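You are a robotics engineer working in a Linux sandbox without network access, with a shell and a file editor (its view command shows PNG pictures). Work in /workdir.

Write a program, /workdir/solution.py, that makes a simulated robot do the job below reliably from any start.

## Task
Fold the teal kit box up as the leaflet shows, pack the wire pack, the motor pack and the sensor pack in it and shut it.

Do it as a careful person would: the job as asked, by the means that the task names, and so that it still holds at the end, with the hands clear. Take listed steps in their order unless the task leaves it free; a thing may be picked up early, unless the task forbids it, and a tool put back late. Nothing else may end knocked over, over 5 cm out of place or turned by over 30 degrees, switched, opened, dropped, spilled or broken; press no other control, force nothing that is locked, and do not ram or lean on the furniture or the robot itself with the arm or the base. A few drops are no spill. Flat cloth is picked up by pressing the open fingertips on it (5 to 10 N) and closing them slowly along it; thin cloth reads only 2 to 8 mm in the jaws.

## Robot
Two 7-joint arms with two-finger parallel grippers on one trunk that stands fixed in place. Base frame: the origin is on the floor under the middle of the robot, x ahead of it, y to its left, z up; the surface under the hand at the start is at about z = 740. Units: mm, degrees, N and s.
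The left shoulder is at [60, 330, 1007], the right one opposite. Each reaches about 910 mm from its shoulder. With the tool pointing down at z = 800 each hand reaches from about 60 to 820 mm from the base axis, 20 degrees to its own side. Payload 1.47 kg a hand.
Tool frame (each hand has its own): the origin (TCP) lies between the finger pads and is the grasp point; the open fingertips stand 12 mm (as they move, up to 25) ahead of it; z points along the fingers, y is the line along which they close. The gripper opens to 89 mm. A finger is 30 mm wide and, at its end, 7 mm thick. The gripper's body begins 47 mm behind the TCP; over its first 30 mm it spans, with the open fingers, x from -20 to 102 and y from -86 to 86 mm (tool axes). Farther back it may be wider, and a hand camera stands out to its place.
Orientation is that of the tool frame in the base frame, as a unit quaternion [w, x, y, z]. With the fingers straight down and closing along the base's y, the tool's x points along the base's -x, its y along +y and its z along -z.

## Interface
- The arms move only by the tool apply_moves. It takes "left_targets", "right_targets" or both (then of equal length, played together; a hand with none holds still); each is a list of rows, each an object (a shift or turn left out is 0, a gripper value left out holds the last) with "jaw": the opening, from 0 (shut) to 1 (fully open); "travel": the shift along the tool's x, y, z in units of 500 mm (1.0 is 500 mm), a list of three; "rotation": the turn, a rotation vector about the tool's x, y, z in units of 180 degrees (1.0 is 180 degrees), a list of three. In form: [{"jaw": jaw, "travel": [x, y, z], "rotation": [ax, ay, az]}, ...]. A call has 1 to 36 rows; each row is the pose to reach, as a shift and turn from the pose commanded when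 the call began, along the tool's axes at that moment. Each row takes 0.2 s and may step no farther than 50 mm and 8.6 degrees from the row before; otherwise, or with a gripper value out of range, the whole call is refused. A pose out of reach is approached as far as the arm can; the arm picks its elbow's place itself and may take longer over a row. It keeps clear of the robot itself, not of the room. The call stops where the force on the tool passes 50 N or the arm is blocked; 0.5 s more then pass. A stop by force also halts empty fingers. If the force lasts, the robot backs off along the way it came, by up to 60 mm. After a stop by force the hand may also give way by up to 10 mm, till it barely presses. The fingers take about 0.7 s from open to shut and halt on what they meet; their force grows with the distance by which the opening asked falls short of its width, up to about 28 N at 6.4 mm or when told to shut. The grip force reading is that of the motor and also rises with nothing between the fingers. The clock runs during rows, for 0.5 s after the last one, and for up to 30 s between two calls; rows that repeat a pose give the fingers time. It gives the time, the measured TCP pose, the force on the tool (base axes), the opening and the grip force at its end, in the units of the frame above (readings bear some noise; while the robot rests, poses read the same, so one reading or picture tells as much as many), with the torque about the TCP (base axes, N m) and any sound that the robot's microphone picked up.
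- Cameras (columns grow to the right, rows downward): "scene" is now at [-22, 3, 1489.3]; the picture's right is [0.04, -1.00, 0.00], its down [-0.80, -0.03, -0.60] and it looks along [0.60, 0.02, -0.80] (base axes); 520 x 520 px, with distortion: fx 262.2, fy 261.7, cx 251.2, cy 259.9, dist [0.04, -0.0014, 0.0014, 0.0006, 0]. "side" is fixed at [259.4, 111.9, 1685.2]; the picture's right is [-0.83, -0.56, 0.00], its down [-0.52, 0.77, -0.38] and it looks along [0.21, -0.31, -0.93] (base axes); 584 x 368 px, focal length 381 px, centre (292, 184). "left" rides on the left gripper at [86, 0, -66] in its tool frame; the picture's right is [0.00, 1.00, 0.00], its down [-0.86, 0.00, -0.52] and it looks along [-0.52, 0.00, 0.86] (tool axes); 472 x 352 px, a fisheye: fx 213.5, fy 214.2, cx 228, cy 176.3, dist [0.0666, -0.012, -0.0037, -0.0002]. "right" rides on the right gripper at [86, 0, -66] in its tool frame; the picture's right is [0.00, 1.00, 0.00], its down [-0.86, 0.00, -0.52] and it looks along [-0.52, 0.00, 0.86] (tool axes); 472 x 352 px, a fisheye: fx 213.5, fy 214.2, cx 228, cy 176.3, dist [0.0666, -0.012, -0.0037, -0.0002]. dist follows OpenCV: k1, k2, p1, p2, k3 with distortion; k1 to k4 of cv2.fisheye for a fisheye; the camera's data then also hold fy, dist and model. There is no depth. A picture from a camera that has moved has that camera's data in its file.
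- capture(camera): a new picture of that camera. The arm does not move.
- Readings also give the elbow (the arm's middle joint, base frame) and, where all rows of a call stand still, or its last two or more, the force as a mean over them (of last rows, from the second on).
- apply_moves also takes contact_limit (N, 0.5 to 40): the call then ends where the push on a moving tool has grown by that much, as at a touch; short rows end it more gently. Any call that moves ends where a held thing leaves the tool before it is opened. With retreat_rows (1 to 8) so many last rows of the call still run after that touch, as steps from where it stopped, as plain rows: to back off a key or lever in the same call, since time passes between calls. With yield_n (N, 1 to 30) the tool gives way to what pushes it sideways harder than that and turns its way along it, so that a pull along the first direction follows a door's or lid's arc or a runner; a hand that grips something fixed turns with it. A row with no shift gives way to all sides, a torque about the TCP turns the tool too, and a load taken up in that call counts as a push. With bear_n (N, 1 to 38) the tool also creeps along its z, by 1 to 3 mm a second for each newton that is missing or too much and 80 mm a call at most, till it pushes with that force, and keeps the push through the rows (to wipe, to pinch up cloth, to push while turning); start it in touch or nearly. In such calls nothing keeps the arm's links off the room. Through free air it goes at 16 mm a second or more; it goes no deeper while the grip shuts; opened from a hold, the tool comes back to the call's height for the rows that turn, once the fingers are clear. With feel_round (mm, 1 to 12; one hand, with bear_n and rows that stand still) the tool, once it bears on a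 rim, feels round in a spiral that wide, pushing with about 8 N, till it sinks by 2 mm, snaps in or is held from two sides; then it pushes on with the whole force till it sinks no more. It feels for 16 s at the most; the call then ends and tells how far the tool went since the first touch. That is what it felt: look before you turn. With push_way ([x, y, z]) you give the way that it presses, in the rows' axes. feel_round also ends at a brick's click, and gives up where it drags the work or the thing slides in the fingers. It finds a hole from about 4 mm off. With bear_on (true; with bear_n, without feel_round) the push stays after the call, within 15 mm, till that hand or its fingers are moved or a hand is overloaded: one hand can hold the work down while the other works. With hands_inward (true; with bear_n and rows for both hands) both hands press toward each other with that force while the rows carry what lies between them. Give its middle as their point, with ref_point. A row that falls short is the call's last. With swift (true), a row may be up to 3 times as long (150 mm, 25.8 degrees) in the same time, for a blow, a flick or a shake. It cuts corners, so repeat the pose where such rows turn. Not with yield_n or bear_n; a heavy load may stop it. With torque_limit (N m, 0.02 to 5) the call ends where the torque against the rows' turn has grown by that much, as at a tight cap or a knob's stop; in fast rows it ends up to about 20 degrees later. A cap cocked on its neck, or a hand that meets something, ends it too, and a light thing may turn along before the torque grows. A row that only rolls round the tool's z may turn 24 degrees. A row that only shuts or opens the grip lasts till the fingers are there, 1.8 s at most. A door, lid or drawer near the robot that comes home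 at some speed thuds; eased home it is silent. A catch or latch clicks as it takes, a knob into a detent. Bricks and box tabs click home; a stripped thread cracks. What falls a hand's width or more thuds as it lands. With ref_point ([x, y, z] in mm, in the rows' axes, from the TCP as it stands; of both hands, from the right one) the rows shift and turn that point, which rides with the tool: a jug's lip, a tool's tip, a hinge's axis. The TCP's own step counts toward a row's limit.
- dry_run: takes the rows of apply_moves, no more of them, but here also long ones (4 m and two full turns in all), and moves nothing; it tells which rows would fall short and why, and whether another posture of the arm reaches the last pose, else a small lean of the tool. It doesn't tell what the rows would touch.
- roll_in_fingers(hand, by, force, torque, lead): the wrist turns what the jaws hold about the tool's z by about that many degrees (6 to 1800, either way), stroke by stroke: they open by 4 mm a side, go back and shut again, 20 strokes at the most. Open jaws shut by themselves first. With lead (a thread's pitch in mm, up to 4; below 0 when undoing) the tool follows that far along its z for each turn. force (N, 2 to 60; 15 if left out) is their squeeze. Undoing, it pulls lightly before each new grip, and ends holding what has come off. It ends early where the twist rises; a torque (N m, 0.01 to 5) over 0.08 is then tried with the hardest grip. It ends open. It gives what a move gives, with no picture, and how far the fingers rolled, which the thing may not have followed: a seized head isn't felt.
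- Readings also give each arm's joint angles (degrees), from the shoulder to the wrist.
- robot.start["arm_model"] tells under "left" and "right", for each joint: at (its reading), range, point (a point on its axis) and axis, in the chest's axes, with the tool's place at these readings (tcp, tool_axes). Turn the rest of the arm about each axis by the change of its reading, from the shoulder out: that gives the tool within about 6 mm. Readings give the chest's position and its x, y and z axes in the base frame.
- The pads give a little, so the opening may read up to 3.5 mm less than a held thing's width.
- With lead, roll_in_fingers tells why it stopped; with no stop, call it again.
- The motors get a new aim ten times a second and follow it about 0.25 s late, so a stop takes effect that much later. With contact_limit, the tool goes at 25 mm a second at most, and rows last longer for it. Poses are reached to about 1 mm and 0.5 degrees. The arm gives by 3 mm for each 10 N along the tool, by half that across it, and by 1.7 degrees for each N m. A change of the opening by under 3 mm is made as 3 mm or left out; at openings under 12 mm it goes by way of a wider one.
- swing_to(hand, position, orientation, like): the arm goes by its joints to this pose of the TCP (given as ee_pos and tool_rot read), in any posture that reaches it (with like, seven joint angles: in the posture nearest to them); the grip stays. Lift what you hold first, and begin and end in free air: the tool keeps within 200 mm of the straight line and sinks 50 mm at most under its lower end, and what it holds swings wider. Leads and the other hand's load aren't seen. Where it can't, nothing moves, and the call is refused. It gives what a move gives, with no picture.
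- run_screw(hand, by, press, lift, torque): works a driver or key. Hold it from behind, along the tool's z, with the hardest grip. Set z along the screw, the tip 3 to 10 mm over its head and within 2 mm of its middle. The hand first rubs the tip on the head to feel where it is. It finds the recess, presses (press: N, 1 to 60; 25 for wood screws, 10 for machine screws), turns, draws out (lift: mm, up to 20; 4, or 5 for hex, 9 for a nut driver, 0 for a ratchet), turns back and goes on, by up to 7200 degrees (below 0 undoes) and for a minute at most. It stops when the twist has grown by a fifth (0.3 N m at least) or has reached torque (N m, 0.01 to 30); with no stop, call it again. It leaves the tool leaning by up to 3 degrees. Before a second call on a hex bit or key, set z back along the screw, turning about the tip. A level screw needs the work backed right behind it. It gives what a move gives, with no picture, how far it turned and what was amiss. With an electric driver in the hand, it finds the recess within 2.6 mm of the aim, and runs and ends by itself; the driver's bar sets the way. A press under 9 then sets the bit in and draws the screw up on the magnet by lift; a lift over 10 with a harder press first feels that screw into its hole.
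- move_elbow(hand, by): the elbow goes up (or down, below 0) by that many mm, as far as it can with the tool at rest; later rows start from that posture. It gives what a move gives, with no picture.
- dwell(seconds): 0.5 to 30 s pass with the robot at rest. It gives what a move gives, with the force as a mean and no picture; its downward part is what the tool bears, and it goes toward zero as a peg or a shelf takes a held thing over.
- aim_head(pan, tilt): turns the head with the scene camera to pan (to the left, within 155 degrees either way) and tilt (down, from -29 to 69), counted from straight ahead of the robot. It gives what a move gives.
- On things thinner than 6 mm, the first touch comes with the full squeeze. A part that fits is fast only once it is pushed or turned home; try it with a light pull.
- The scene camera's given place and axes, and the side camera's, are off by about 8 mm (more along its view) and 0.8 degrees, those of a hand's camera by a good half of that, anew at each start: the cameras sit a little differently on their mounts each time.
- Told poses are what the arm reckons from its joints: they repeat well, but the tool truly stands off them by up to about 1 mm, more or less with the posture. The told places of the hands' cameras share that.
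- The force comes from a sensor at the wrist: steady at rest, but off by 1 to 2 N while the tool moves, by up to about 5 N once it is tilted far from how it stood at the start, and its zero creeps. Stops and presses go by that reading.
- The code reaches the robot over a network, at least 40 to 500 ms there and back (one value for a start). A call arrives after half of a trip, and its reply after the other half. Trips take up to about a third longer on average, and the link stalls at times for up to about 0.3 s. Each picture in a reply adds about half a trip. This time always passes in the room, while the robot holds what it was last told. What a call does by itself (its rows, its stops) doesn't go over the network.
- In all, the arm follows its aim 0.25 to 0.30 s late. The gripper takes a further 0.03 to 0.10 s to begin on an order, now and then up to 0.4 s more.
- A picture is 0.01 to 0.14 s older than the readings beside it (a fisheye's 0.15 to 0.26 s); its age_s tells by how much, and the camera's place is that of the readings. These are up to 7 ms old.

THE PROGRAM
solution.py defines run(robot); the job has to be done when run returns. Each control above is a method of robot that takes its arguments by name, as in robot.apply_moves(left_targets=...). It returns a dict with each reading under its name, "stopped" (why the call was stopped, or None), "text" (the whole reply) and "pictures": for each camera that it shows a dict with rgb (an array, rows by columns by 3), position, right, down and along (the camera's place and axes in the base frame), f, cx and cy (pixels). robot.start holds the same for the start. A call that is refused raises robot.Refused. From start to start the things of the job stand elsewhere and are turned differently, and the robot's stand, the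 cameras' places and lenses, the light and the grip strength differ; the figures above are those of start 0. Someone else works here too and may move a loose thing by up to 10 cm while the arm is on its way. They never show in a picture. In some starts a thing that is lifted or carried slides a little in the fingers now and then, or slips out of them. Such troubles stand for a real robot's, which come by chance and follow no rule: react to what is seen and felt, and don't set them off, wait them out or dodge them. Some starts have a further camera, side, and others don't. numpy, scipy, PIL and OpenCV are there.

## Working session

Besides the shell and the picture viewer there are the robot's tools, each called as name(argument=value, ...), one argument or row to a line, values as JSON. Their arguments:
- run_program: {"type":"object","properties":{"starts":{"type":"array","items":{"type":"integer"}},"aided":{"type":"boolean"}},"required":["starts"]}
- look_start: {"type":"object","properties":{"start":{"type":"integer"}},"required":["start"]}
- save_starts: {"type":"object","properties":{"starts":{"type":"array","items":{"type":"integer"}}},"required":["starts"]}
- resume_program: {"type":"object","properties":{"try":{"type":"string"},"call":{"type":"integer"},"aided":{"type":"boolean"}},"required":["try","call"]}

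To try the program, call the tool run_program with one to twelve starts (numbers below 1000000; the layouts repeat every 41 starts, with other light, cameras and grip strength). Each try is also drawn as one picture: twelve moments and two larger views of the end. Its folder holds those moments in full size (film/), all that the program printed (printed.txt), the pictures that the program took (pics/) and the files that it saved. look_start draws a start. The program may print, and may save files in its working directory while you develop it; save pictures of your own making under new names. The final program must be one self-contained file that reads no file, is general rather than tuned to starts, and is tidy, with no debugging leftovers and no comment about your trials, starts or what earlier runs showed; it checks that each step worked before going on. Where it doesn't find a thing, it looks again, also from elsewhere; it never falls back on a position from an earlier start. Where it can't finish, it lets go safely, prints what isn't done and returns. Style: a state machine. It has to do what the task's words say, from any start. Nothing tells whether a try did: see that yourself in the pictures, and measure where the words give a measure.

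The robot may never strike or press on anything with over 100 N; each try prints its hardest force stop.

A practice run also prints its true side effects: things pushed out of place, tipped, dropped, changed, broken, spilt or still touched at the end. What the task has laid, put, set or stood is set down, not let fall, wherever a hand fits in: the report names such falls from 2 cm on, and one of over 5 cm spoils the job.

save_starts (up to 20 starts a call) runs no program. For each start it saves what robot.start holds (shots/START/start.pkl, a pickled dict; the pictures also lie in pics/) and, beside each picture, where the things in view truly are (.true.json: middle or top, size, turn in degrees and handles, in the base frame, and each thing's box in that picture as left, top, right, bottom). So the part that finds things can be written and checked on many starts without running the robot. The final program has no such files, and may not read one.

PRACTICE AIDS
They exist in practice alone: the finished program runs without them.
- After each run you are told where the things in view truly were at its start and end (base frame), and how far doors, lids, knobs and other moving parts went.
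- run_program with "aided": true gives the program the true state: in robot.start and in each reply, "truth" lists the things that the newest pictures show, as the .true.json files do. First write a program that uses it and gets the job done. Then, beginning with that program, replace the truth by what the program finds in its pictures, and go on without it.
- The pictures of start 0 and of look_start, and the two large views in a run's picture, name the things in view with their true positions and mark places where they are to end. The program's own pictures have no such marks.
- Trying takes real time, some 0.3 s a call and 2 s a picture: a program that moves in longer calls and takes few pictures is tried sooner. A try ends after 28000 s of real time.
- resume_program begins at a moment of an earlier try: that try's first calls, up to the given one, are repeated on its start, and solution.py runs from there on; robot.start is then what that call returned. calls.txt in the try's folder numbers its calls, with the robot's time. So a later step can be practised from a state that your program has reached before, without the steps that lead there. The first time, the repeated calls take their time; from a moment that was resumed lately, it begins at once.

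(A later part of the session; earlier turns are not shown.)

```bash
cd /workdir && cat src/f_job.py
```

```text
# ---------------------------------------------------------------- the job

class Job:
    """The states of the job. Each does one step, looks at what came of it and names the state to follow."""

    def __init__(self, robot):
        self.robot, self.arms = robot, Arms(robot)
        self.fixes = {name: np.zeros(6) for name in ("scene", *HANDS)}
        self.box, self.table = Box(Frame(400, 0, 740, 0)), None
        self.packs, self.packed, self.bends, self.unsure, self.scene = {}, [], {}, [], None

    # ------------------------------------------------------------ looking

    def view(self, name):
        picture = self.robot.capture(camera=name)["pictures"][name]
        return View(name, picture, self.fixes, self.arms.pose(name) if name in HANDS else None)

    def lookout(self, hand):
        """The hand's camera over the middle line of the box, at the hand's own end of it, looking inwards."""
        side, yaw = HANDS[hand], wrap(2 * self.box.frame.yaw) / 2
        eye = Frame(*self.box.frame.world((0, -40, 0)), yaw).world((0, 225 * side, 0))
        height = 240 if side < 0 and self.box.angles["back wall"] > 15 else 180
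        pose = Frame(*eye, np.clip(yaw + 90 * side, -90, 90)).pose((-100, 0, height), leaning(EX, 10), EX, 20)
        return pose.shifted(self.arms.into_reach(hand, pose.p))

    def expect(self, angles):
        """Notes how creases should stand after the work that is begun; the next look measures them."""
        self.box = self.box.folded(angles)
        self.unsure = [name for name in PANELS if name in angles or name in self.unsure]

    def look(self):
        """Measures the box, the creases that were worked on and the loose packs with both hands' cameras."""
        self.arms.travel({hand: self.lookout(hand) for hand in HANDS})
        views = [self.view(hand) for hand in HANDS]
        box = fit_box(views, self.box)
        for name in self.unsure:
            box = scan_crease(views, box, name)
        box = fit_box(views, box, self.unsure, reaches=(4, 3, 2))
        need(agreement(views, box) > 0.5, "the box isn't where it was")
        self.box, self.unsure = box, []
        self.spot_packs(views)
        return views

    def glance(self, hand):
        """Makes sure from where the hand is that the box has stayed put."""
        views = [self.view(hand)]
        box = fit_box(views, self.box, reaches=(6, 3, 2), slack=(3, 3, 1))
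        need(agreement(views, box) > 0.4 and norm(box.frame.o - self.box.frame.o) < 8, "the box has moved")
        self.box = box

    def overview(self):
        """The table as the head sees it, with the hands drawn aside."""
        z = self.box.frame.o[2]
        self.arms.travel({hand: Frame(400, 260 * side, z, 0).pose((0, 0, 330), DOWN, EX, 40)
                          for hand, side in HANDS.items()})
        return self.view("scene")

    def spot_packs(self, views):
        """Notes where the loose packs are, by the view that shows each of them best."""
        for name in PACKS:
            if name not in self.packed:
                sightings = [find_pack(view, name, self.packs.get(name, self.box.frame).o, radius)
                             for view in views for radius in ([150] if name in self.packs else [600])]
                sightings = [s for s in sightings if s and s[1] < 9]
                if sightings:
                    self.packs[name] = min(sightings, key=lambda s: s[1])[0]

    # ------------------------------------------------------------ moving things

    def easiest(self, choices):
        """Of pairs of a hand and its poses, the one that is easiest to reach."""
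        def effort(choice):
            hand, poses = choice
            headings = np.unwrap([heading(q.R[:, 0]) for q in poses], period=360)
            return (max(self.arms.strain(hand, q.p, h) for q, h in zip(poses, headings))
                    + 0.03 * np.abs(headings).max() + 0.01 * norm(poses[0].p - self.arms.shoulders[hand]))
        return min(choices, key=effort)

    def route(self, goal):
        """The box's way to the goal, drawn back from the leaflet where it turns."""
        now, pivot = self.box.frame, vec(0, -50, 0)
        change, frames = wrap(goal.yaw - now.yaw), []
        for t in np.linspace(0, 1, 5 + int(abs(change) / 7)):
            yaw = now.yaw + change * t
            o = now.world(pivot) * (1 - t) + goal.world(pivot) * t - turn(UP, yaw) @ pivot
            corners = np.concatenate(Box(Frame(*o, yaw), self.box.angles).outlines())
            back = max(0, 8 - self.table.headroom(corners).min()) if 0 < t < 1 else 0
            frames.append(Frame(*o - self.table.frame.way(EX) * back, yaw))
        return frames

    def settle(self, station):
        """Slides the box to where the hands can work on it, and puts aside the packs that are in the way."""
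        for _ in range(6):
            goal = station.best(self.table, self.arms, self.box.frame)
            route = self.route(goal)
            needed = [goal.world(station.room)] + [o for f in route for o in Box(f, self.box.angles).outlines()]
            free = self.table.chart.clearance(self.table.chart.paint(needed))
            blocking = [name for name, frame in self.packs.items() if name not in self.packed
                        and self.table.chart.read(free, pack_rim(name, frame)).min() < 8]
            if blocking:
                self.put_aside(blocking, free)
            elif goal is self.box.frame:
                return
            else:
                self.slide(route)
            self.look()
        raise Setback("the box can't be brought to its place")

    def slide(self, route):
        """Slides the box by a standing side wall; while there is none, drags it under the fingertips."""
        walls = [sx for side, sx in SIDES.items() if self.box.angles[f"{side} side"] > 70]
        if walls:
            hand, poses = self.easiest([(hand, [f.pose((87.5 * sx, 0, 30), DOWN, EY * way, CARD) for f in route])
                                        for hand in HANDS for sx in walls for way in (1, -1)])
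            self.arms.travel({hand: poses[0].opened(30).shifted(UP * 70), other(hand): self.aside(other(hand))})
            self.glance(hand)
            need(not self.arms.bumps(hand, poses[0].opened(30)), "a finger landed on the wall")
            self.arms.move(hand, poses[0].opened(0), rest=3)
            need(1 < self.arms.pose(hand).opening < 6, "the grip on the wall failed")
            self.box = Box(route[-1], self.box.angles)
            self.arms.move(hand, *[q.opened(0).shifted(UP * 0.5) for q in poses], poses[-1].opened(0), step=15, rest=1)
            self.arms.move(hand, poses[-1].opened(30), rest=2)
        else:
            spot = Frame(*route[0].o, 0).pose((0, 0, CARD), DOWN, EX, 0)
            hand, _ = self.easiest([(hand, [spot]) for hand in HANDS])
            self.arms.travel({hand: spot.shifted(UP * 70), other(hand): self.aside(other(hand))})
            self.arms.press(hand, spot, 14)
            way = route[-1].o - route[0].o
            stroke = unit(way) * min(1.5 * norm(way) + 4, 100)
            self.box = Box(Frame(*route[0].o + stroke * 0.6, route[0].yaw), self.box.angles)
            self.arms.move(hand, self.arms.told[hand].shifted(stroke), step=4.5, bear_n=14)
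        self.arms.lift_off(hand, 80)

    def aside(self, hand):
        return Frame(380, 440 * HANDS[hand] - 100, self.box.frame.o[2], 0).pose((0, 0, 260), DOWN, EX, 40)

    def room_around(self, name):
        """How far each place on the table is from the other packs and from the box's standing walls."""
        chart = self.table.chart
        others = [pack_rim(n, frame) for n, frame in self.packs.items() if n != name]
        walls = [o for o in self.box.outlines() if o[:, 2].max() > chart.frame.o[2] + 8]
        return np.minimum(chart.clearance(chart.paint(others)), chart.clearance(chart.paint(walls)) - 5)

    def grips(self, name, choices):
        """The ways to grip the pack, by its ends or across, each with the room that the hand has there."""
        free = self.room_around(name)
        for lengthwise, way in product(choices, (1, -1)):
            span = PACKS[name][0 if lengthwise else 1]
            q = self.packs[name].pose((0, 0, GRIP_HEIGHT), DOWN, (EY if lengthwise else EX) * way, span)
            fingers = q.tip + vec(*product((-15, 0, 15), (-span / 2 - 13, span / 2 + 13), [0])) @ q.R.T
            body = q.p + vec((112, -30, -55), (112, 30, -55), (0, -88, -70), (0, 88, -70)) @ q.R.T
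            yield min(self.table.chart.read(free, fingers).min() - 1,
                      self.table.headroom(np.vstack([body, fingers])).min()), q

    def best_grip(self, name, choices):
        """The hand that suits best, the room for its grip, and that grip."""
        def drawback(choice):
            hand, room, q = choice
            yaw = heading(q.R[:, 0])
            return (500 * (room <= 0) + 3 * max(0, 15 - room) + self.arms.strain(hand, q.p, yaw)
                    + 0.05 * abs(yaw + 20 * HANDS[hand]))

        return min(((hand, *grip) for grip in self.grips(name, choices) for hand in HANDS), key=drawback)

    def pick(self, name, choices):
        """Takes the pack, found anew from close above it; returns the hand and its grip on the pack."""
        hand, room, grip = self.best_grip(name, choices)
        for _ in range(3):
            hover = grip.opened(min(OPEN, grip.opening + 24)).shifted(UP * 90)
            self.arms.travel({hand: hover, other(hand): self.aside(other(hand))})
            seen = find_pack(self.view(hand), name, self.packs[name].o, 170)
            need(seen and seen[1] < 5, f"the {name} isn't where it was")
            self.packs[name], planned = seen[0], grip
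            room, grip = min(self.grips(name, choices), key=lambda way: norm(planned.swivel(way[1])))
            if grip.near(planned, 20, 20):
                break
        need(room > 0, f"there is no room to grip the {name}")
        around = grip.opened(min(OPEN, grip.opening + 10 + 2 * min(room, 7)))
        self.arms.move(hand, around.shifted(UP * 70))
        need(not self.arms.bumps(hand, around), f"a finger landed on the {name}")
        self.arms.move(hand, grip.opened(grip.opening - 6), rest=4)
        need(self.holding(hand, grip), f"the grip on the {name} failed")
        return hand, grip

    def holding(self, hand, grip):
        return -4.5 < self.arms.pose(hand).opening - grip.opening < 3

    def set_down(self, name, hand, target, level):
        """Takes the held pack at that level over to the target pose and sets it down there by touch."""
        tight, here = target.opened(target.opening - 6), self.arms.told[hand]
        self.arms.move(hand, here.shifted(UP * (level - here.p[2])), step=20, carrying=True)
        self.arms.travel({hand: tight.shifted(UP * (level - target.p[2]))}, carrying=True)
        need(self.holding(hand, target), f"the {name} slipped out")
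        self.arms.bumps(hand, tight.shifted(DOWN * 4), step=8, carrying=True)
        landed = self.arms.pose(hand)
        need(self.holding(hand, target), f"the {name} slipped out")
        need(landed.p[2] < target.p[2] + 14, f"the {name} met something on its way down")
        self.arms.move(hand, landed.opened(target.opening + 8), rest=2)
        self.arms.lift_off(hand, 90)

    def carry(self, name, hand, grip, target):
        """Sets the held pack down at the target; where that fails, back where it came from."""
        level = grip.p[2] + 64
        try:
            self.set_down(name, hand, target, level)
        except Setback:
            if self.holding(hand, grip):
                self.set_down(name, hand, grip, level)
            raise

    def put_aside(self, names, free):
        """Moves the one of these packs that is easiest to grip to the nearest place that is out of the way."""
        choices = {name: (False, True) if PACKS[name][0] < 70 else (False,) for name in names}
        name = max(names, key=lambda n: self.best_grip(n, choices[n])[1])
        hand, grip = self.pick(name, choices[name])
        points, (length, width, _) = self.table.chart.points, PACKS[name]
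        reach = np.hypot(length, width) / 2
        margin = np.min([free - reach - 15, self.room_around(name) - reach - 28,
                         self.table.footing(points) - reach - 5, self.table.headroom(points) - reach - 55,
                         self.table.headroom(points + self.table.frame.way((125, 0, 85)))], 0)
        effort = (20 * np.maximum(0, -margin) + 5 * self.arms.strain(hand, points, 0)
                  + 0.2 * np.linalg.norm(points - self.packs[name].o, axis=-1))
        place = Frame(*points[np.unravel_index(effort.argmin(), effort.shape)], self.table.frame.yaw)
        self.carry(name, hand, grip, place.pose((0, 0, GRIP_HEIGHT), DOWN, EX, grip.opening))
        self.packs[name] = Frame(*place.o, place.yaw + (90 if grip.opening > width else 0))

    # ------------------------------------------------------------ folding

    def fold_up(self, name, aim, holder, spot, camera, stage, wait=10):
        """Folds a panel up while the other hand holds the card down, further each time that it falls short."""
        worker, angle = other(holder), self.box.angles[name]
        at, out, length = FOLDS[name]
        end = 12 + aim / 0.64
        if name in self.bends and angle > 40:
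            end = self.bends[name] + (aim - angle) / 0.64
        self.arms.travel({holder: spot.shifted(UP * 80), worker: stage})
        self.arms.press(holder, spot, 38)
        self.arms.travel({worker: Crease(self.box.frame, at, out, camera, length).pad(length + 6, 100, 45, 6)})
        self.glance(worker)
        crease = Crease(self.box.frame, at, out, camera, length)
        self.expect({name: aim} | {child: 0 for child, panel in PANELS.items() if panel.parent == name})
        if angle < 28:
            crease.pry(self.arms, worker, 72)
        else:
            self.arms.move(worker, crease.pad(length + 6, 100, 0, 12))
        self.bends[name] = min(end, 157)
        crease.overbend(self.arms, worker, max(26, angle - 10), self.bends[name], wait)
        self.arms.move(worker, stage.opened(0))
        self.arms.lift_off(holder, 100)

    def fold_across(self, name, aim, hold):
        """Folds a side or a wing with whichever hand reaches it better; the cameras point apart."""
        (x, y, _), frame = FOLDS[name][0], self.box.frame
        hold = -np.sign(x) * hold
        worker = min(either_hand(x * 2, hold, y),
                     key=lambda way: self.arms.effort(way, frame.o, frame.yaw) + (way[0][0] == "left"))[0][0]
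        camera = EY * HANDS[worker] * np.sign(cosd(frame.yaw))
        stage = frame.pose(vec(np.sign(x) * 60, y, 130) + camera * 170, DOWN, camera, 45)
        self.fold_up(name, aim, other(worker), frame.pose((hold, y, CARD), DOWN, -camera, 0), camera, stage)

    def twist_ear(self, hand, side, end):
        """Straddles the ear with the fingers and swings it round its upright crease."""
        sx, sy, name = SIDES[side], ENDS[end], f"{side} {end} ear"
        start = self.box.angles[name] if self.box.angles[name] > 20 else 0

        def at(angle, z=36, opening=7):
            way = vec(-sx * sind(angle), sy * cosd(angle), 0)
            hinge = vec(sx * np.interp(angle, [90, 140], [87, 83]), 68 * sy, z)
            return self.box.frame.pose(hinge + way * 42, DOWN, -sx * way, opening)

        self.arms.travel({hand: at(start - 12, 100, 60)})
        self.glance(hand)
        need(not self.arms.bumps(hand, at(start - 12, 36, 60)), f"a finger landed on the {name}")
        self.expect({name: 82, f"{side} side": 85})
        self.arms.move(hand, at(start, 36, 30), at(start), rest=2)
        self.arms.move(hand, *map(at, np.linspace(start, 152, 12)[1:]), step=15)
        self.arms.wait(2)
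        self.arms.move(hand, at(130), at(110), at(85), at(78, 36, 20), at(78, 100, 20), step=20)

    def hold_floor(self):
        """The right hand holds the floor down, leaning clear of the left hand's work on the front."""
        spot = self.box.frame.pose((0, -40, CARD + 7 * sind(20)), leaning(-EY, 20), EX, 0)
        self.arms.travel({"right": spot.shifted(UP * 90), "left": self.box.frame.pose((0, 160, 130), DOWN, EX, 45)})
        self.arms.press("right", spot, 36)
        self.glance("left")

    # ------------------------------------------------------------ states

    def survey(self):
        z = self.box.frame.o[2]
        self.arms.travel({hand: q.shifted(UP * max(0, z + 340 - q.p[2])) for hand, q in self.arms.told.items()})
        for hand, side in HANDS.items():
            self.arms.swing(hand, Frame(400, 260 * side, z, 0).pose((0, 0, 330), DOWN, EX, self.arms.told[hand].opening))
        for pan, tilt in ((-10, 56), (-30, 50), (15, 60)):
            self.arms.take(self.robot.aim_head(pan=pan, tilt=tilt))
            self.scene = self.overview()
            box = fit_box([self.scene], search_box(self.scene, self.box, range(0, 360, 5)), reaches=(5, 3, 2))
            if agreement([self.scene], box) > 0.55:
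                self.box = box
                return "calibrate"
        raise Setback("the flat box doesn't show")

    def calibrate(self):
        """Feels for the table's height, then finds how the cameras sit by looking at the blank from all round."""
        views, frame = [self.scene], self.box.frame
        middle = Frame(*frame.world((0, -30, 0)), 0)
        toucher, _ = self.easiest([(hand, [middle.pose((0, 0, 0), DOWN, EX, 0)]) for hand in HANDS])
        for hand in (toucher, other(toucher)):
            place = Frame(*middle.o + self.arms.into_reach(hand, middle.o),
                          heading(middle.o - self.arms.shoulders[hand]) / 2)
            for yaw, height in ((0, 200), (-85, 130), (85, 130)):
                self.arms.travel({hand: place.pose((0, 0, height), DOWN, turn(UP, yaw) @ EX, OPEN),
                                  other(hand): self.aside(other(hand))})
                views.append(self.view(hand))
            if hand == toucher:
                self.arms.travel({hand: middle.pose((0, 0, 45), DOWN, EX, 0)})
                need(self.arms.bumps(hand, middle.pose((0, 0, -30), DOWN, EX, 0), step=4), "the table isn't felt")
                self.arms.lift_off(hand, 10)
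                self.arms.press(hand, self.arms.told[hand].shifted(DOWN * 11), 15)
                frame = Frame(*frame.o[:2], self.arms.pose(hand).tip[2] - CARD, frame.yaw)
                self.arms.lift_off(hand, 150)
        box = search_box(views[1], Box(frame), range(-4, 5, 2))
        box = fit_box(views[1:], box, calibrate=True, reaches=(12, 8, 5, 3))
        box = fit_box(views, box, calibrate=True, reaches=(8, 5, 3, 2, 2))
        need(all(agreement([view], box) > 0.5 for view in views), "the views of the blank disagree")
        self.box, self.table = box, Table(self.scene, box)
        self.spot_packs([self.scene])
        self.spot_packs(views[1::3])
        return "fold_sides"

    def fold_sides(self):
        todo = [name for name in ("near side", "far side") if self.box.angles[name] < 82]
        if not todo:
            return "turn_ears"
        frame = self.box.frame
        name = min(todo, key=lambda n: FIRST_SIDE[n].cost(self.table, self.arms, frame.o, frame.yaw))
        self.settle(WALLS if len(todo) == 1 else FIRST_SIDE[name])
        self.fold_across(name, 86.5, 62)
        self.look()
        return "fold_sides"

    def turn_ears(self):
        for end, worker, spot in (("back", "right", (45, 128, CARD)), ("front", "left", (0, -190, CARD))):
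            todo = [side for side in SIDES if self.box.angles[f"{side} {end} ear"] < 65]
            if todo:
                self.settle(WALLS)
                spot = self.box.frame.pose(spot, DOWN, EX, 75)
                self.arms.travel({other(worker): spot.shifted(UP * 90), worker: self.lookout(worker)})
                self.arms.press(other(worker), spot, 25)
                for side in todo:
                    self.twist_ear(worker, side, end)
                self.arms.lift_off(other(worker), 100)
                self.look()
                return "turn_ears"
        return "roll_front"

    def roll_front(self):
        """Breaks the wall top's crease while the front lies flat, so that it will hook over the ears."""
        if self.box.angles["wall top"] > 60:
            return "lock_front"
        self.settle(WALLS)
        self.hold_floor()
        flat = self.box.angles["wall top"] < 28
        self.expect({"wall top": 83})
        if flat:
            Crease(self.box.frame, (0, 124.5, 0), EY, EX, 54).pry(self.arms, "left", 80, push=10, wait=2)
        Crease(self.box.frame, (0, 124.5, 2), EY, EX, 52).overbend(self.arms, "left", 24, 158, 6, (0, 0), 12)
        self.box = self.box.folded({"inner wall": 5})
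        self.arms.lift_off("right", 100)
        self.look()
        return "roll_front"

    def lock_front(self):
        """Raises the front wall and pinches the inner wall down over the ears until its tabs click in."""
        arms = self.arms
        self.hold_floor()
        crease = Crease(self.box.frame, (0, 71.5, 0), EY, EX, 59)
        raised = self.box.angles["front wall"] > 20
        self.expect({"front wall": 30})
        if not raised:
            crease.pry(arms, "left", 55, push=10, opening=85, tilt=20)
        arms.move("left", crease.pad(62, 10, 85, 35), rest=1)
        arms.resync("left")
        arms.move("left", *[crease.pad(*crease.face(a, 42), 85, 35) for a in np.linspace(18, 94, 11)], step=6, rest=2)

        def vee(inner, front, rho):
            r, z = crease.face(front, rho)
            dr = r - (51 * cosd(front) - 7 + 32 * cosd(inner) + 1.5 * sind(inner))
            dz = 1.5 + 51 * sind(front) + 32 * sind(inner) - 1.5 * cosd(inner) - z
            return crease.pad(r, z, np.hypot(dr, dz), heading((dr, dz)))

        def pinch(tilt, opening, depth=31):
            return crease.pad(1.5 - depth * sind(tilt), 53 - depth * cosd(tilt), opening, tilt)

        for rows in (((165, 94, 42), (178, 93, 41)), ((188, 92, 38), (198, 92, 35)),
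                     ((208, 91, 31), (218, 90, 27)), ((228, 90, 23), (240, 90, 19))):
            arms.move("left", *[vee(*row) for row in rows], step=8)
        arms.heard = ""
        arms.move("left", pinch(-4, 34, 27), pinch(-13, 31, 29), step=5)
        for _ in range(5):
            arms.move("left", pinch(-13, 27), rest=1)
            for tilt, opening in ((-11, 23), (-9, 20), (-7, 17), (-5, 14), (-3, 11)):
                arms.move("left", pinch(tilt, opening).opened(0), rest=1)
            if arms.pose("left").opening < 13:
                break
        arms.move("left", pinch(-8, 14).opened(0), rest=1)
        arms.move("left", crease.pad(21.5, 22, 50, 0), rest=2)
        arms.lift_off("left", 90)
        arms.lift_off("right", 100)
        self.box = self.box.folded(LOCKED)
        self.look()
        need(self.box.angles["front wall"] > 80, "the inner wall's tabs didn't catch")
        return "pack"

    def pack(self):
        todo = [name for name in PACKS if name not in self.packed]
        if not todo:
            return "fold_wings"
        name = todo[0]
        x, lengthwise = BERTHS[name]
        need(name in self.packs, f"the {name} doesn't show")
        if self.best_grip(name, [lengthwise])[1] < 2:
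            free = self.table.chart.clearance(self.table.chart.paint(self.box.outlines()))
            self.put_aside(sorted(todo, key=lambda n: norm(self.packs[n].o - self.packs[name].o))[:2], free - 30)
            return "pack"
        hand, grip = self.pick(name, [lengthwise])
        target = self.box.frame.pose((x, 0, CARD + GRIP_HEIGHT), DOWN, EX if lengthwise else -EY * HANDS[hand], grip.opening)
        self.carry(name, hand, grip, target)
        self.packs[name] = Frame(*self.box.frame.world((x, 0, CARD)), self.box.frame.yaw + 90)
        self.packed.append(name)
        self.look()
        return "pack"

    def fold_wings(self):
        todo = [name for name in ("near wing", "far wing") if self.box.angles[name] < 85]
        if not todo:
            return "fold_flap"
        self.settle(WINGS)
        self.fold_across(todo[0], 90, 58)
        self.look()
        return "fold_wings"

    def fold_flap(self):
        if self.box.angles["flap"] > 50:
            return "raise_lid"
        self.settle(WINGS)
        frame = self.box.frame
        self.fold_up("flap", 64, "left", frame.pose((0, -145, CARD + 7 * sind(15)), leaning(EY, 15), EX, 0), EX,
                     frame.pose((0, -330, 130), DOWN, EX, 45), wait=5)
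        self.look()
        return "fold_flap"

    def raise_lid(self):
        """Breaks the back wall's crease by lifting the lid at a wing, with the tray held down by its rim."""
        self.settle(LID)
        arms, frame = self.arms, self.box.frame

        def at(angle, opening, back=0):
            fingers = leaning(EY, angle - 38)
            return frame.pose(lid_point(angle, 0, 68, 16) - EX * 82 - fingers * back, fingers, EY, 3).opened(opening)

        rim = frame.pose((86.5, 56 - 15 * cosd(50), 52 + 15 * sind(50)), leaning(EY, 50), -EY, 0)
        arms.travel({"left": rim.shifted(UP * 40), "right": at(0, 24, 50).shifted(UP * 50)})
        arms.press("left", rim, 22)
        self.expect({"back wall": 30, "lid": 0})
        arms.move("right", at(0, 24, 50), at(0, 24), step=25)
        arms.move("right", at(0, 0), rest=3)
        need(1.5 < arms.pose("right").opening < 6, "the grip on the wing failed")
        arms.move("right", *[at(a, 0) for a in (5, 10, 20, 30, 40, 50, 60, 75)], step=12)
        arms.wait(3)
        arms.move("right", *[at(a, 0) for a in (63, 50, 38)], step=15)
        arms.move("right", at(38, 24), rest=2)
        arms.move("right", at(38, 24, 70))
        return "shut_lid"

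    def shut_lid(self):
        """Pushes the lid over, clamps it to the back wall, tucks the flap in and presses the lid home."""
        arms, frame = self.arms, self.box.frame

        def push(back, lid, tilt, rho=105):
            slant = abs(sind(back + lid + tilt))
            return frame.pose(lid_point(back, lid, rho, -CARD / 2 - 7 * slant), leaning(-EY, tilt), EX, 0)

        def clamp(lid, gap=0.5):
            p, q = lid_point(90, lid, 60, -CARD / 2), vec(0, -73 - gap, 29)
            return frame.pose((p + q) / 2, leaning(-EY, heading((p - q)[1:])), EX, norm(p - q))

        def tuck(lid, flap, rho, tilt, gap=0):
            off = CARD / 2 + gap
            p = lid_point(90, lid, 133 + rho * cosd(flap) + off * sind(flap), rho * sind(flap) - off * cosd(flap))
            return frame.pose(p + (EY * cosd(tilt) - UP * sind(tilt)) * 7, leaning(EY, tilt), EX, 0)

        arms.travel({"right": frame.pose((-40, -200, 200), DOWN, EX, 0)})
        arms.travel({"right": frame.pose((0, -270, 160), leaning(-EY, 55), EX, 0)})
        arms.move("right", push(26, 0, 62, 165), push(28, 0, 62))
        arms.move("right", *[push(*row) for row in ((38, 3, 62), (50, 10, 58), (70, 12, 54), (90, 14, 54),
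                                                    (90, 30, 54, 85), (90, 45, 54, 65))], step=12)
        arms.move("right", clamp(46, 5), clamp(48), step=8, rest=2)
        arms.lift_off("left", 12)
        arms.move("left", arms.told["left"].shifted(frame.way((0, 90, 30))))
        arms.move("right", clamp(56), clamp(64), step=8, rest=1)
        arms.travel({"left": frame.pose((0, 150, 130), leaning(EY, 40), EX, 0)})
        arms.move("left", tuck(64, 60, 32, 40, 12))
        arms.move("left", *[tuck(64, *row) for row in ((60, 32, 40), (75, 31, 38), (90, 30, 35), (102, 28, 30),
                                                       (112, 27, 25))], step=4, rest=1)
        for lid, flap, rho in ((68, 111, 25), (72, 109, 23), (77, 105, 20)):
            arms.play({"left": arms.path("left", [tuck(lid, flap, rho, 25)], 4),
                       "right": arms.path("right", [clamp(lid)], 2)})
        arms.move("left", *[arms.told["left"].shifted(frame.way(d)) for d in ((0, 30, 10), (0, 90, 50))], step=15)
        arms.move("right", *map(clamp, (82, 87, 92, 94)), step=2, rest=1)
        arms.wait(8)
        arms.move("right", clamp(85, 8), step=5)
        arms.move("right", arms.told["right"].shifted(frame.way((0, -50, 100))))
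        self.box = self.box.folded({"back wall": 90, "lid": 90, "flap": 90})
        return "check"

    def check(self):
        self.arms.wait(10)
        self.look()
        need(self.box.angles["lid"] + self.box.angles["back wall"] > 172, "the lid isn't shut")
        return "done"

    def recover(self):
        """Lets go, lifts both hands clear and finds the box and the packs anew."""
        for hand in HANDS:
            here = self.arms.pose(hand)
            if here.opening > max(1.5, self.arms.told[hand].opening + 1):
                self.arms.move(hand, here.opened(min(OPEN, here.opening + 15)), rest=3)
            self.arms.lift_off(hand, max(5, self.box.frame.o[2] + 150 - here.tip[2]))
        if self.table:
            scene = self.overview()
            if agreement([scene], self.box) < 0.45:
                self.box = fit_box([scene], search_box(scene, self.box, range(-45, 46, 5)), reaches=(5, 3, 2))
            self.packs = {name: frame for name, frame in self.packs.items() if name in self.packed}
            self.spot_packs([scene])
            self.look()


def run(robot):
    job, state, setbacks = Job(robot), "survey", 0
    while state != "done":
        try:
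            state = getattr(job, state)()
        except (Setback, robot.Refused) as trouble:
            setbacks += 1
            print(f"{state}: {trouble}")
            try:
                job.recover()
            except (Setback, robot.Refused) as more:
                print(f"recover: {more}")
            if setbacks > 3:
                print(f"Not done: stopped at {state}.")
                return
    print("The box is folded, packed and shut.")
```

```bash
cd /workdir && cat src/c_sight.py src/d_room.py
```

```text
# ---------------------------------------------------------------- sight

class Camera:
    """A picture's camera; 'fix' shifts (mm) and turns (degrees) it on its mount."""

    def __init__(self, picture, fix):
        axes = np.array([picture[k] for k in ("right", "down", "along")], float)
        self.picture, self.eye = picture, picture["position"] + fix[:3] @ axes
        self.axes = Rotation.from_rotvec(np.radians(fix[3:])).as_matrix() @ axes

    def project(self, points):
        c = self.picture
        x, y, z = np.moveaxis((points - self.eye) @ self.axes.T, -1, 0)
        k = c.get("dist", np.zeros(5))
        if c.get("model") == "fisheye":
            r = np.hypot(x, y) + 1e-9
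            t = np.arctan2(r, z)
            bent = t * np.polyval([k[3], k[2], k[1], k[0], 1], t * t)
            u, v, lost = x / r * bent, y / r * bent, t > 1.05
        else:
            u, v = x / np.maximum(z, 1), y / np.maximum(z, 1)
            r2 = u * u + v * v
            g, lost = np.polyval([k[4], k[1], k[0], 1], r2), r2 > 4
            u, v = (u * g + 2 * k[2] * u * v + k[3] * (r2 + 2 * u * u),
                    v * g + k[2] * (r2 + 2 * v * v) + 2 * k[3] * u * v)
        return np.stack([c["cx"] + c["f"] * u, c["cy"] + c.get("fy", c["f"]) * v], -1), lost


class View:
    """One picture, balanced to neutral greys; 'hand' is the pose of the hand that carries the camera."""

    def __init__(self, name, picture, fixes, hand=None):
        self.name, self.picture, self.fixes, self.hand = name, picture, fixes, hand
        rgb = np.asarray(picture["rgb"], np.float32)
        pale = rgb.min(2)
        grey = np.median(rgb[(pale >= np.percentile(pale, 70)) & (rgb.max(2) < 250)], 0)
        self.rgb = rgb * (180 / grey).astype(np.float32)
        r, g, b = np.moveaxis(cv2.GaussianBlur(self.rgb, (0, 0), 0.5), 2, 0)
        self.green = g - r
        self.tint = np.where((b < 1.35 * g + 4) & (b > 0.6 * g - 4), self.green / (g + 10), 0)
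        self.colours = {"box": self.tint > 0.3,
                        "wire pack": (g - b > 0.25 * g + 8) & (g - b > 1.6 * (r - g)) & (r > g - 5),
                        "motor pack": (r - g > 0.2 * r + 10) & (np.abs(g - b) < 0.35 * (r - g)),
                        "sensor pack": (b - g > 0.15 * b + 8) & (b - g > 0.7 * (g - r))}

    @property
    def camera(self):
        return Camera(self.picture, self.fixes[self.name])

    def pixels(self, points):
        """Where points show, and whether they do: within the picture and not behind the hand itself."""
        camera = self.camera
        uv, lost = camera.project(points)
        seen = ~lost & (uv > 3).all(-1) & (uv < np.array(self.rgb.shape[1::-1]) - 4).all(-1)
        if self.hand is not None:
            eye, ways = (camera.eye - self.hand.p) @ self.hand.R, (points - camera.eye) @ self.hand.R
            half, tip = self.hand.opening / 2, tip_reach(self.hand.opening)
            for x in (17, 0, -17):
                share = (x - eye[0]) / np.minimum(ways[..., 0], -1e-6)
                y, z = np.abs(eye[1] + ways[..., 1] * share), eye[2] + ways[..., 2] * share
                solid = (y < half + np.interp(z, [-45, -25, 10], [70, 30, 18])) & ((y > half - 6) | (z < -15))
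                seen &= ~(solid & (share < 1) & (z < tip + 9))
        return uv, seen

    def flatten(self, image, chart):
        """The image as it lies on the chart's plane, and where that plane is seen."""
        uv, seen = self.pixels(chart.points)
        uv = uv.astype(np.float32)
        return cv2.remap(image.astype(np.float32), uv[..., 0], uv[..., 1], cv2.INTER_LINEAR), seen

    def edges(self, box, reach):
        """Looks across the box's rim for the end of the teal, up to 'reach' pixels from where it should be."""
        eye = self.camera.eye
        points, normals, faces = box.rim(eye)
        uv, seen = self.pixels(points)
        along = self.pixels(points + np.cross(normals, faces))[0] - uv
        along /= np.linalg.norm(along, axis=1)[:, None] + 1e-9
        across = along[:, ::-1] * [1, -1]
        scale = ((self.pixels(points + normals)[0] - uv) * across).sum(1)
        across *= np.sign(scale)[:, None]
        shares = box.crossings(eye, points - normals * 2)
        shares[np.arange(len(points)), RIM_OWNER] = np.inf
        beyond = points + normals * (3 / np.maximum(np.abs(scale), 0.1))[:, None]
        skyline = np.isinf(box.crossings(eye, beyond).min(1))
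        cut_shows = RIM_CUT & (((eye - points) * normals).sum(1) > 0.5 * np.linalg.norm(eye - points, axis=1))
        due = np.flatnonzero(seen & (shares.min(1) > 0.99) & (np.abs(scale) > 0.08) & (skyline | cut_shows))

        steps = np.arange(-reach - 3, reach + 3.1, 0.5)
        line = uv[due, None] + across[due, None] * steps[:, None]
        green, tint = (sum(map_coordinates(image, (line + along[due, None] * d).T[::-1], order=1, mode="nearest")
                           for d in (-1, 0, 1)).T / 3 for image in (self.green, self.tint))
        drop = np.maximum(green[:, :-2] - green[:, 2:], 0)
        rows, mid = np.arange(len(due)), np.arange(6, len(steps) - 6)
        before = np.maximum(tint[:, mid - 3], tint[:, mid - 5])
        after = np.minimum(tint[:, mid + 1], np.minimum(tint[:, mid + 3], tint[:, mid + 5]))
        peak = (drop[:, mid - 1] >= drop[:, mid - 2]) & (drop[:, mid - 1] >= drop[:, mid])
        merit = np.where(peak & (before > 0.3) & (after < 0.65 * before),
                         drop[:, mid - 1] * (1 - 0.5 * (steps[mid] / reach) ** 2), 0)
        best = mid[merit.argmax(1)] if len(due) else mid[:0]
        window = best[:, None] + np.arange(-2, 3)
        weights = drop[rows[:, None], window - 1] + 1e-6
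        shift = (weights * steps[window]).sum(1) / weights.sum(1)
        found = merit.max(1) > 4
        return Edges(due, found, uv[due] + across[due] * shift[:, None], across[due], skyline[due])


class Edges:
    """The rim points that a view should show, and those of them that were found in it."""

    def __init__(self, due, found, pixels, across, skyline):
        self.due, self.which, self.pixels, self.across = due, due[found], pixels[found], across[found]
        self.trust = np.where(skyline[found], 1.0, 0.4) * np.where(RIM_CUT[self.which], 1.0, 0.5)

    def misses(self, box, camera):
        uv = camera.project(box.rim(camera.eye, self.which)[0])[0]
        return ((uv - self.pixels) * self.across).sum(1)


class Chart:
    """A grid on a level plane: rows run along the frame's x, columns along its y."""

    def __init__(self, frame, xs, ys, step, height=0.0):
        self.frame, self.step, self.corner = frame, step, vec(xs[0], ys[0])
        x, y = np.meshgrid(np.arange(*xs, step), np.arange(*ys, step), indexing="ij")
        self.places = np.stack([x, y, np.full(x.shape, height)], -1)
        self.points = frame.world(self.places)

    def paint(self, outlines, margin=0.0):
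        """The cells that outlines (in the base frame) cover, grown by the margin."""
        image = np.zeros(self.points.shape[:2], np.uint8)
        for outline in outlines:
            cells = (self.frame.local(outline)[:, :2] - self.corner)[:, ::-1] / self.step
            cv2.fillPoly(image, [np.round(cells * 16).astype(np.int32)], 1, shift=4)
        return self.clearance(image > 0) <= margin

    def read(self, image, points):
        cells = (self.frame.local(points)[:, :2] - self.corner) / self.step
        return map_coordinates(image, cells.T, order=1, mode="nearest")

    def clearance(self, taken):
        return np.minimum(cv2.distanceTransform((~taken).astype(np.uint8), cv2.DIST_L2, 5), 999) * self.step


def cast(eye, points, z):
    """Where the sight lines through the points meet the level z."""
    return eye + (points - eye) * ((z - eye[2]) / (points[:, 2] - eye[2]))[:, None]


def fit_box(views, box, creases=(), calibrate=False, reaches=(10, 5, 2.5, 2), slack=(60, 60, 20)):
    """Fits the box's place, the named creases and, if asked, the cameras' mounts to the views."""
    cameras = sorted({view.name for view in views}) if calibrate else []
    fixes, n = views[0].fixes, 3 + len(creases)
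    state = np.concatenate([box.frame.o[:2], [box.frame.yaw], [box.angles[c] for c in creases]]
                           + [fixes[c] for c in cameras])
    prior = np.concatenate([state[:n], np.zeros(6 * len(cameras))])
    spread = np.concatenate([slack, [12] * len(creases)] + [[4, 4, 6, 0.5, 0.5, 0.5]] * len(cameras))

    def unpack(x):
        for i, c in enumerate(cameras):
            fixes[c] = x[n + 6 * i:n + 6 * i + 6].copy()
        return Box(Frame(x[0], x[1], box.frame.o[2], x[2]), {**box.angles, **dict(zip(creases, x[3:]))})

    def misses(x):
        trial = unpack(x)
        return np.concatenate([e.misses(trial, view.camera) for e, view in zip(edges, views)])

    for reach in reaches:
        edges = [view.edges(unpack(state), reach) for view in views]
        trust = np.concatenate([e.trust for e in edges])
        miss = misses(state)
        slopes = np.stack([(misses(state + d) - miss) / 0.01 for d in np.eye(len(state)) * 0.01], 1)
        step = np.zeros(len(state))
        for width in (1.0, 0.5, 0.25, 0.25):
            weights = trust / (1 + ((miss + slopes @ step) / (width * reach)) ** 2)
            step = -np.linalg.solve(slopes.T * weights @ slopes + np.diag(1 / spread ** 2),
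                                    slopes.T @ (weights * miss) + (state - prior) / spread ** 2)
        state = state + step
    return unpack(state)


def support(view, box, panels=PANELS, reach=2):
    """How many points of those panels' rim the view should show, and how many of them it does."""
    edges, wanted = view.edges(box, reach), [i for i, name in enumerate(PANELS) if name in panels]
    return np.isin(RIM_OWNER[edges.due], wanted).sum(), np.isin(RIM_OWNER[edges.which], wanted).sum()


def agreement(views, box, panels=PANELS):
    due, found = np.sum([support(view, box, panels) for view in views], 0)
    return found / (due + 2)


def scan_crease(views, box, name):
    """The box with that crease at the angle which the views bear out best; in doubt, at the one expected."""
    def merit(trial):
        due, found = np.sum([support(view, trial, reach=3) for view in views], 0)
        return 1.5 * found - 0.5 * due - min(0.3 * abs(trial.angles[name] - box.angles[name]), 7)

    angles = range(-40 if name.endswith("ear") else 0, 97, 4)
    return max([box, *(box.folded({name: float(a)}) for a in angles)], key=merit)


def search_box(view, box, turns):
    """Searches the whole table top for the box's shape, tried at the given turns from its last heading."""
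    z, step = box.frame.o[2], 5.0
    chart = Chart(Frame(0, 0, z, 0), (-200, 1250), (-1000, 850), step)
    teal, seen = view.flatten(view.colours["box"], chart)
    scene = np.where(seen, teal - 0.4, 0).astype(np.float32)
    stencil = Chart(Frame(*box.frame.o, 0), (-340, 341), (-340, 341), step)
    best = -np.inf, box
    for yaw in box.frame.yaw + np.asarray(turns):
        shadows = [cast(view.camera.eye, o, z) for o in Box(Frame(*box.frame.o, yaw), box.angles).outlines()]
        shape = 2.0 * stencil.paint(shadows) - stencil.paint(shadows, 15)
        _, merit, _, (column, row) = cv2.minMaxLoc(cv2.matchTemplate(scene, shape.astype(np.float32), cv2.TM_CCORR))
        if merit > best[0]:
            x, y = chart.corner - stencil.corner + vec(row, column) * step
            best = merit, Box(Frame(x, y, z, yaw), box.angles)
    return best[1]


def find_pack(view, name, near, radius):
    """The pack's frame, and by how much the outline of its colour misfits; None where it doesn't show."""
    length, width, height = PACKS[name]
    step = max(1.0, radius / 200)
    chart = Chart(Frame(*near, 0), (-radius, radius), (-radius, radius), step, height)
    colour, seen = view.flatten(view.colours[name], chart)
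    size = int(8 / step) | 1
    mask = cv2.morphologyEx(((colour > 0.5) & seen).astype(np.uint8), cv2.MORPH_CLOSE, np.ones((size, size), np.uint8))
    count, labels, stats, _ = cv2.connectedComponentsWithStats(mask)
    ways = np.stack([cosd(np.arange(0, 360, 10)), sind(np.arange(0, 360, 10))])
    eye, open_view, best = view.camera.eye, chart.clearance(~seen) > 3 * step, None
    for i in range(1, count):
        if not 0.3 < stats[i, cv2.CC_STAT_AREA] * step ** 2 / (length * width) < 3:
            continue
        cells = chart.points[labels == i][:, :2]
        extent, cut_off = (cells @ ways).max(0), ~open_view[labels == i][(cells @ ways).argmax(0)]

        def misfit(x):
            foot = pack_rim(name, Frame(x[0], x[1], near[2], x[2]))
            excess = (np.vstack([foot, cast(eye, foot, near[2] + height)])[:, :2] @ ways).max(0) + x[3] - extent
            return np.append(np.where(cut_off & (excess > 0), 0.05 * excess, excess), x[3])

        for yaw in (0, 60, 120):
            result = least_squares(misfit, [*cells.mean(0), yaw, 0], max_nfev=15)
            error = np.sqrt(np.mean(result.fun ** 2)) + 0.3 * abs(result.x[3]) + 8 * cut_off.mean()
            if best is None or error < best[1]:
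                best = Frame(result.x[0], result.x[1], near[2], result.x[2]), error
    return best
# ---------------------------------------------------------------- the table

class Table:
    """The table's near left corner as a frame (x away from the robot, y to the left), and what stands on it."""

    DEPTH = 545

    def __init__(self, view, box):
        self.frame = self.find_corner(view, box)
        self.chart = Chart(self.frame, (-260, 560), (-1000, 260), 4.0)
        self.leaflet = self.find_leaflet(view, box)

    @staticmethod
    def shades(view, box, chart):
        """The plane's log brightness and hue, and where they can be judged: off the box and the packs."""
        rgb, seen = view.flatten(view.rgb, chart)
        kit = sum(view.flatten(mask, chart)[0] for mask in view.colours.values()) > 0.3
        logs = np.log(cv2.GaussianBlur(rgb, (0, 0), 1.0) + 8)
        return logs.mean(2), logs[..., 0] - logs[..., 2], seen & (chart.clearance(kit) > 12)

    def find_corner(self, view, box):
        chart = Chart(Frame(*box.frame.o, 0), (-720, 721), (-720, 721), 4.0)
        light, hue, valid = self.shades(view, box, chart)
        ring = valid & chart.paint(box.outlines(), 45) & (light > np.percentile(light[valid], 40))
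        like = (np.abs(hue - np.median(hue[ring])) < 0.13) & (np.abs(light - np.median(light[ring])) < 0.45)
        layers, middle = np.dstack([light, hue, valid, like]).astype(np.float32), len(light) // 2

        def steps(yaw):
            turned = cv2.warpAffine(layers, cv2.getRotationMatrix2D((middle, middle), -yaw, 1), light.shape)
            return [self.step_map(np.swapaxes(turned, 0, axis)[::way]) for axis, way in ((0, 1), (1, -1))]

        def near_edge(yaw):
            merit = steps(yaw)[0][middle - 85:middle, middle - 100:middle + 100].sum(1)
            return merit.max(), yaw, middle - 85 + merit.argmax()

        rough = max(near_edge(yaw) for yaw in range(-60, 61, 2))[1]
        _, yaw, row = max(near_edge(rough + d) for d in np.arange(-1.5, 1.6, 0.5))
        merit = steps(yaw)[1][:middle - 25, row + 5:row + 80].mean(1)
        strong = np.flatnonzero(merit > 0.7 * merit.max())
        column = strong[strong > strong[-1] - 4].mean()
        return Frame(*Frame(*box.frame.o, yaw).world(vec(row - middle, middle - column, 0) * chart.step), yaw)

    @staticmethod
    def step_map(layers):
        """How clearly the table begins at each cell, going down the rows."""
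        before, after = np.roll(layers, 2, 0), np.roll(layers, -2, 0)
        step = np.abs(after[..., 0] - before[..., 0]) + 1.5 * np.abs(after[..., 1] - before[..., 1])
        top = np.roll(layers[..., 3], -5, 0) * np.roll(layers[..., 3], -8, 0)
        return np.minimum(step / 0.15, 0.9 + step / 5) * np.minimum(before[..., 2], after[..., 2]) * top

    def find_leaflet(self, view, box):
        """The foot line of the leaflet's stand, which faces the near edge: its depth and its two ends."""
        light, _, _ = self.shades(view, box, self.chart)
        x, y, _ = np.moveaxis(self.chart.places, -1, 0)
        packs = sum(view.flatten(view.colours[name], self.chart)[0] for name in PACKS) > 0.3
        free = ~self.chart.paint(box.outlines(), 20) & (self.chart.clearance(packs) > 20)
        free &= view.pixels(self.chart.points)[1] & (x > 200) & (y < -30) & (y > -900)
        rough = (np.hypot(*np.gradient(light)) > 0.02) & free
        rough = cv2.morphologyEx(rough.astype(np.uint8), cv2.MORPH_CLOSE, np.ones((15, 15), np.uint8))
        rough = cv2.morphologyEx(rough, cv2.MORPH_OPEN, np.ones((8, 40), np.uint8))
        count, labels, stats, _ = cv2.connectedComponentsWithStats(rough)
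        need(count > 1, "the leaflet doesn't show")
        stand = labels == 1 + stats[1:, cv2.CC_STAT_AREA].argmax()
        depth = x[stand].min()
        foot = stand & (x < depth + 60)
        return depth, y[foot].min(), y[foot].max()

    def footing(self, points):
        """How far each point lies inside the table's near and left edges."""
        x, y, _ = np.moveaxis(self.frame.local(points), -1, 0)
        return np.minimum(x, -y)

    def headroom(self, points):
        """How far each point keeps from the wall behind the table and from the leaflet, which leans back."""
        x, y, z = np.moveaxis(self.frame.local(points), -1, 0)
        depth, right, left = self.leaflet
        return np.minimum(self.DEPTH - x, np.max([depth + 8 + 0.6 * z - x, y - left + 15, right + 15 - y], 0))


class Station:
    """What a stage of the work asks of the box's place, in the box's frame.

    'carried' must lie on the table and 'room' be free. Each task lists the ways to do it, and each way
    the wrists' places: hand, x, y and the camera's heading. A station that isn't 'turned' keeps the box's heading."""

    def __init__(self, carried, room, tasks, turned=True):
        self.carried, self.room = (np.array([(x, y, 0.0) for x, y in points]) for points in (carried, room))
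        self.tasks, self.turned = tasks, turned

    def cost(self, table, arms, origins, yaw):
        M, slant = turn(UP, yaw), abs(wrap(yaw - table.frame.yaw))
        off = np.maximum(0, -table.footing(origins[..., None, :] + self.carried @ M.T)).max(-1)
        foul = np.maximum(0, -table.headroom(origins[..., None, :] + self.room @ M.T)).max(-1)
        strains = [np.min([arms.effort(way, origins, yaw) for way in task], 0) for task in self.tasks]
        return np.sqrt((3 * off) ** 2 + (4 * foul) ** 2 + sum(strains)) + 5 * self.turned * max(0, slant - 33)

    def best(self, table, arms, now):
        """The place for the box, which is the present one if that will do."""
        origins = Chart(table.frame, (60, 330), (-700, -60), 5.0).points.reshape(-1, 3)
        detour = (0.02 if self.turned else 0.3) * np.linalg.norm(origins - now.o, axis=1)
        choices = []
        for yaw in table.frame.yaw + np.arange(-30, 31, 3) if self.turned else [now.yaw]:
            costs = np.mean([self.cost(table, arms, origins + d, yaw) for d in (EX * 8, EX * -8, EY * 8, EY * -8)], 0)
            i = np.argmin(costs + detour)
            choices.append((costs[i] + detour[i] + 0.3 * abs(yaw - table.frame.yaw), costs[i], Frame(*origins[i], yaw)))
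        _, cost, frame = min(choices, key=lambda choice: choice[0])
        return now if self.cost(table, arms, now.o, now.yaw) < cost + (12 if self.turned else 30) else frame


def either_hand(work, hold, y):
    """The two ways to fold a panel that points along x: the hands stand in line, cameras to their own sides."""
    return [[(a, work, y, 90 * HANDS[a]), (b, hold, y, 90 * HANDS[b])] for a, b in permutations(HANDS)]


FIRST_SIDE = {f"{side} side": Station(carried=[(150 * sx, -12), (150 * sx, 12), (-70 * sx, 0)],
                                      room=[(160 * sx, -20), (160 * sx, 20), (130 * sx, 0)],
                                      tasks=[either_hand(175 * sx, -62 * sx, 0)], turned=False)
              for side, sx in SIDES.items()}
WALLS = Station(carried=[(-150, -20), (-150, 20), (150, 0), (-20, 195), (20, 195), (-20, -235)],
                room=[(-165, -135), (-165, 135), (-25, 215), (25, 215), (165, 135), (165, 0), (165, -135),
                      (130, -240), (70, -305), (-70, -305), (-130, -240)],
                tasks=[either_hand(-175, 62, 0), either_hand(175, -62, 0),
                       [[("right", -87, -110, -90), ("right", 87, -110, 90), ("left", 45, 128, 0)]],
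                       [[("left", -87, 110, 90), ("left", 87, 110, -90), ("right", 0, -190, 0)]]])
WINGS = Station(carried=[(-140, -225), (-140, -185), (-86, 75), (86, 75)],
                room=[(-90, 75), (90, 75), (155, -180), (155, -230), (70, -330), (-70, -330), (-155, -205)],
                tasks=[either_hand(-165, 58, -205), either_hand(165, -58, -205),
                       [[("right", 0, -340, 0), ("left", 0, -80, 0)]]])
LID = Station(carried=[(-90, -200), (-86, 75), (86, 75)],
              room=[(-90, 75), (120, 75), (120, -305), (-90, -305)],
              tasks=[[[("left", 86, 240, -90), ("right", -82, -340, 90), ("right", -82, 50, 90)]],
                     [[("right", 0, -430, 0), ("left", 0, 220, 0)]]])
```

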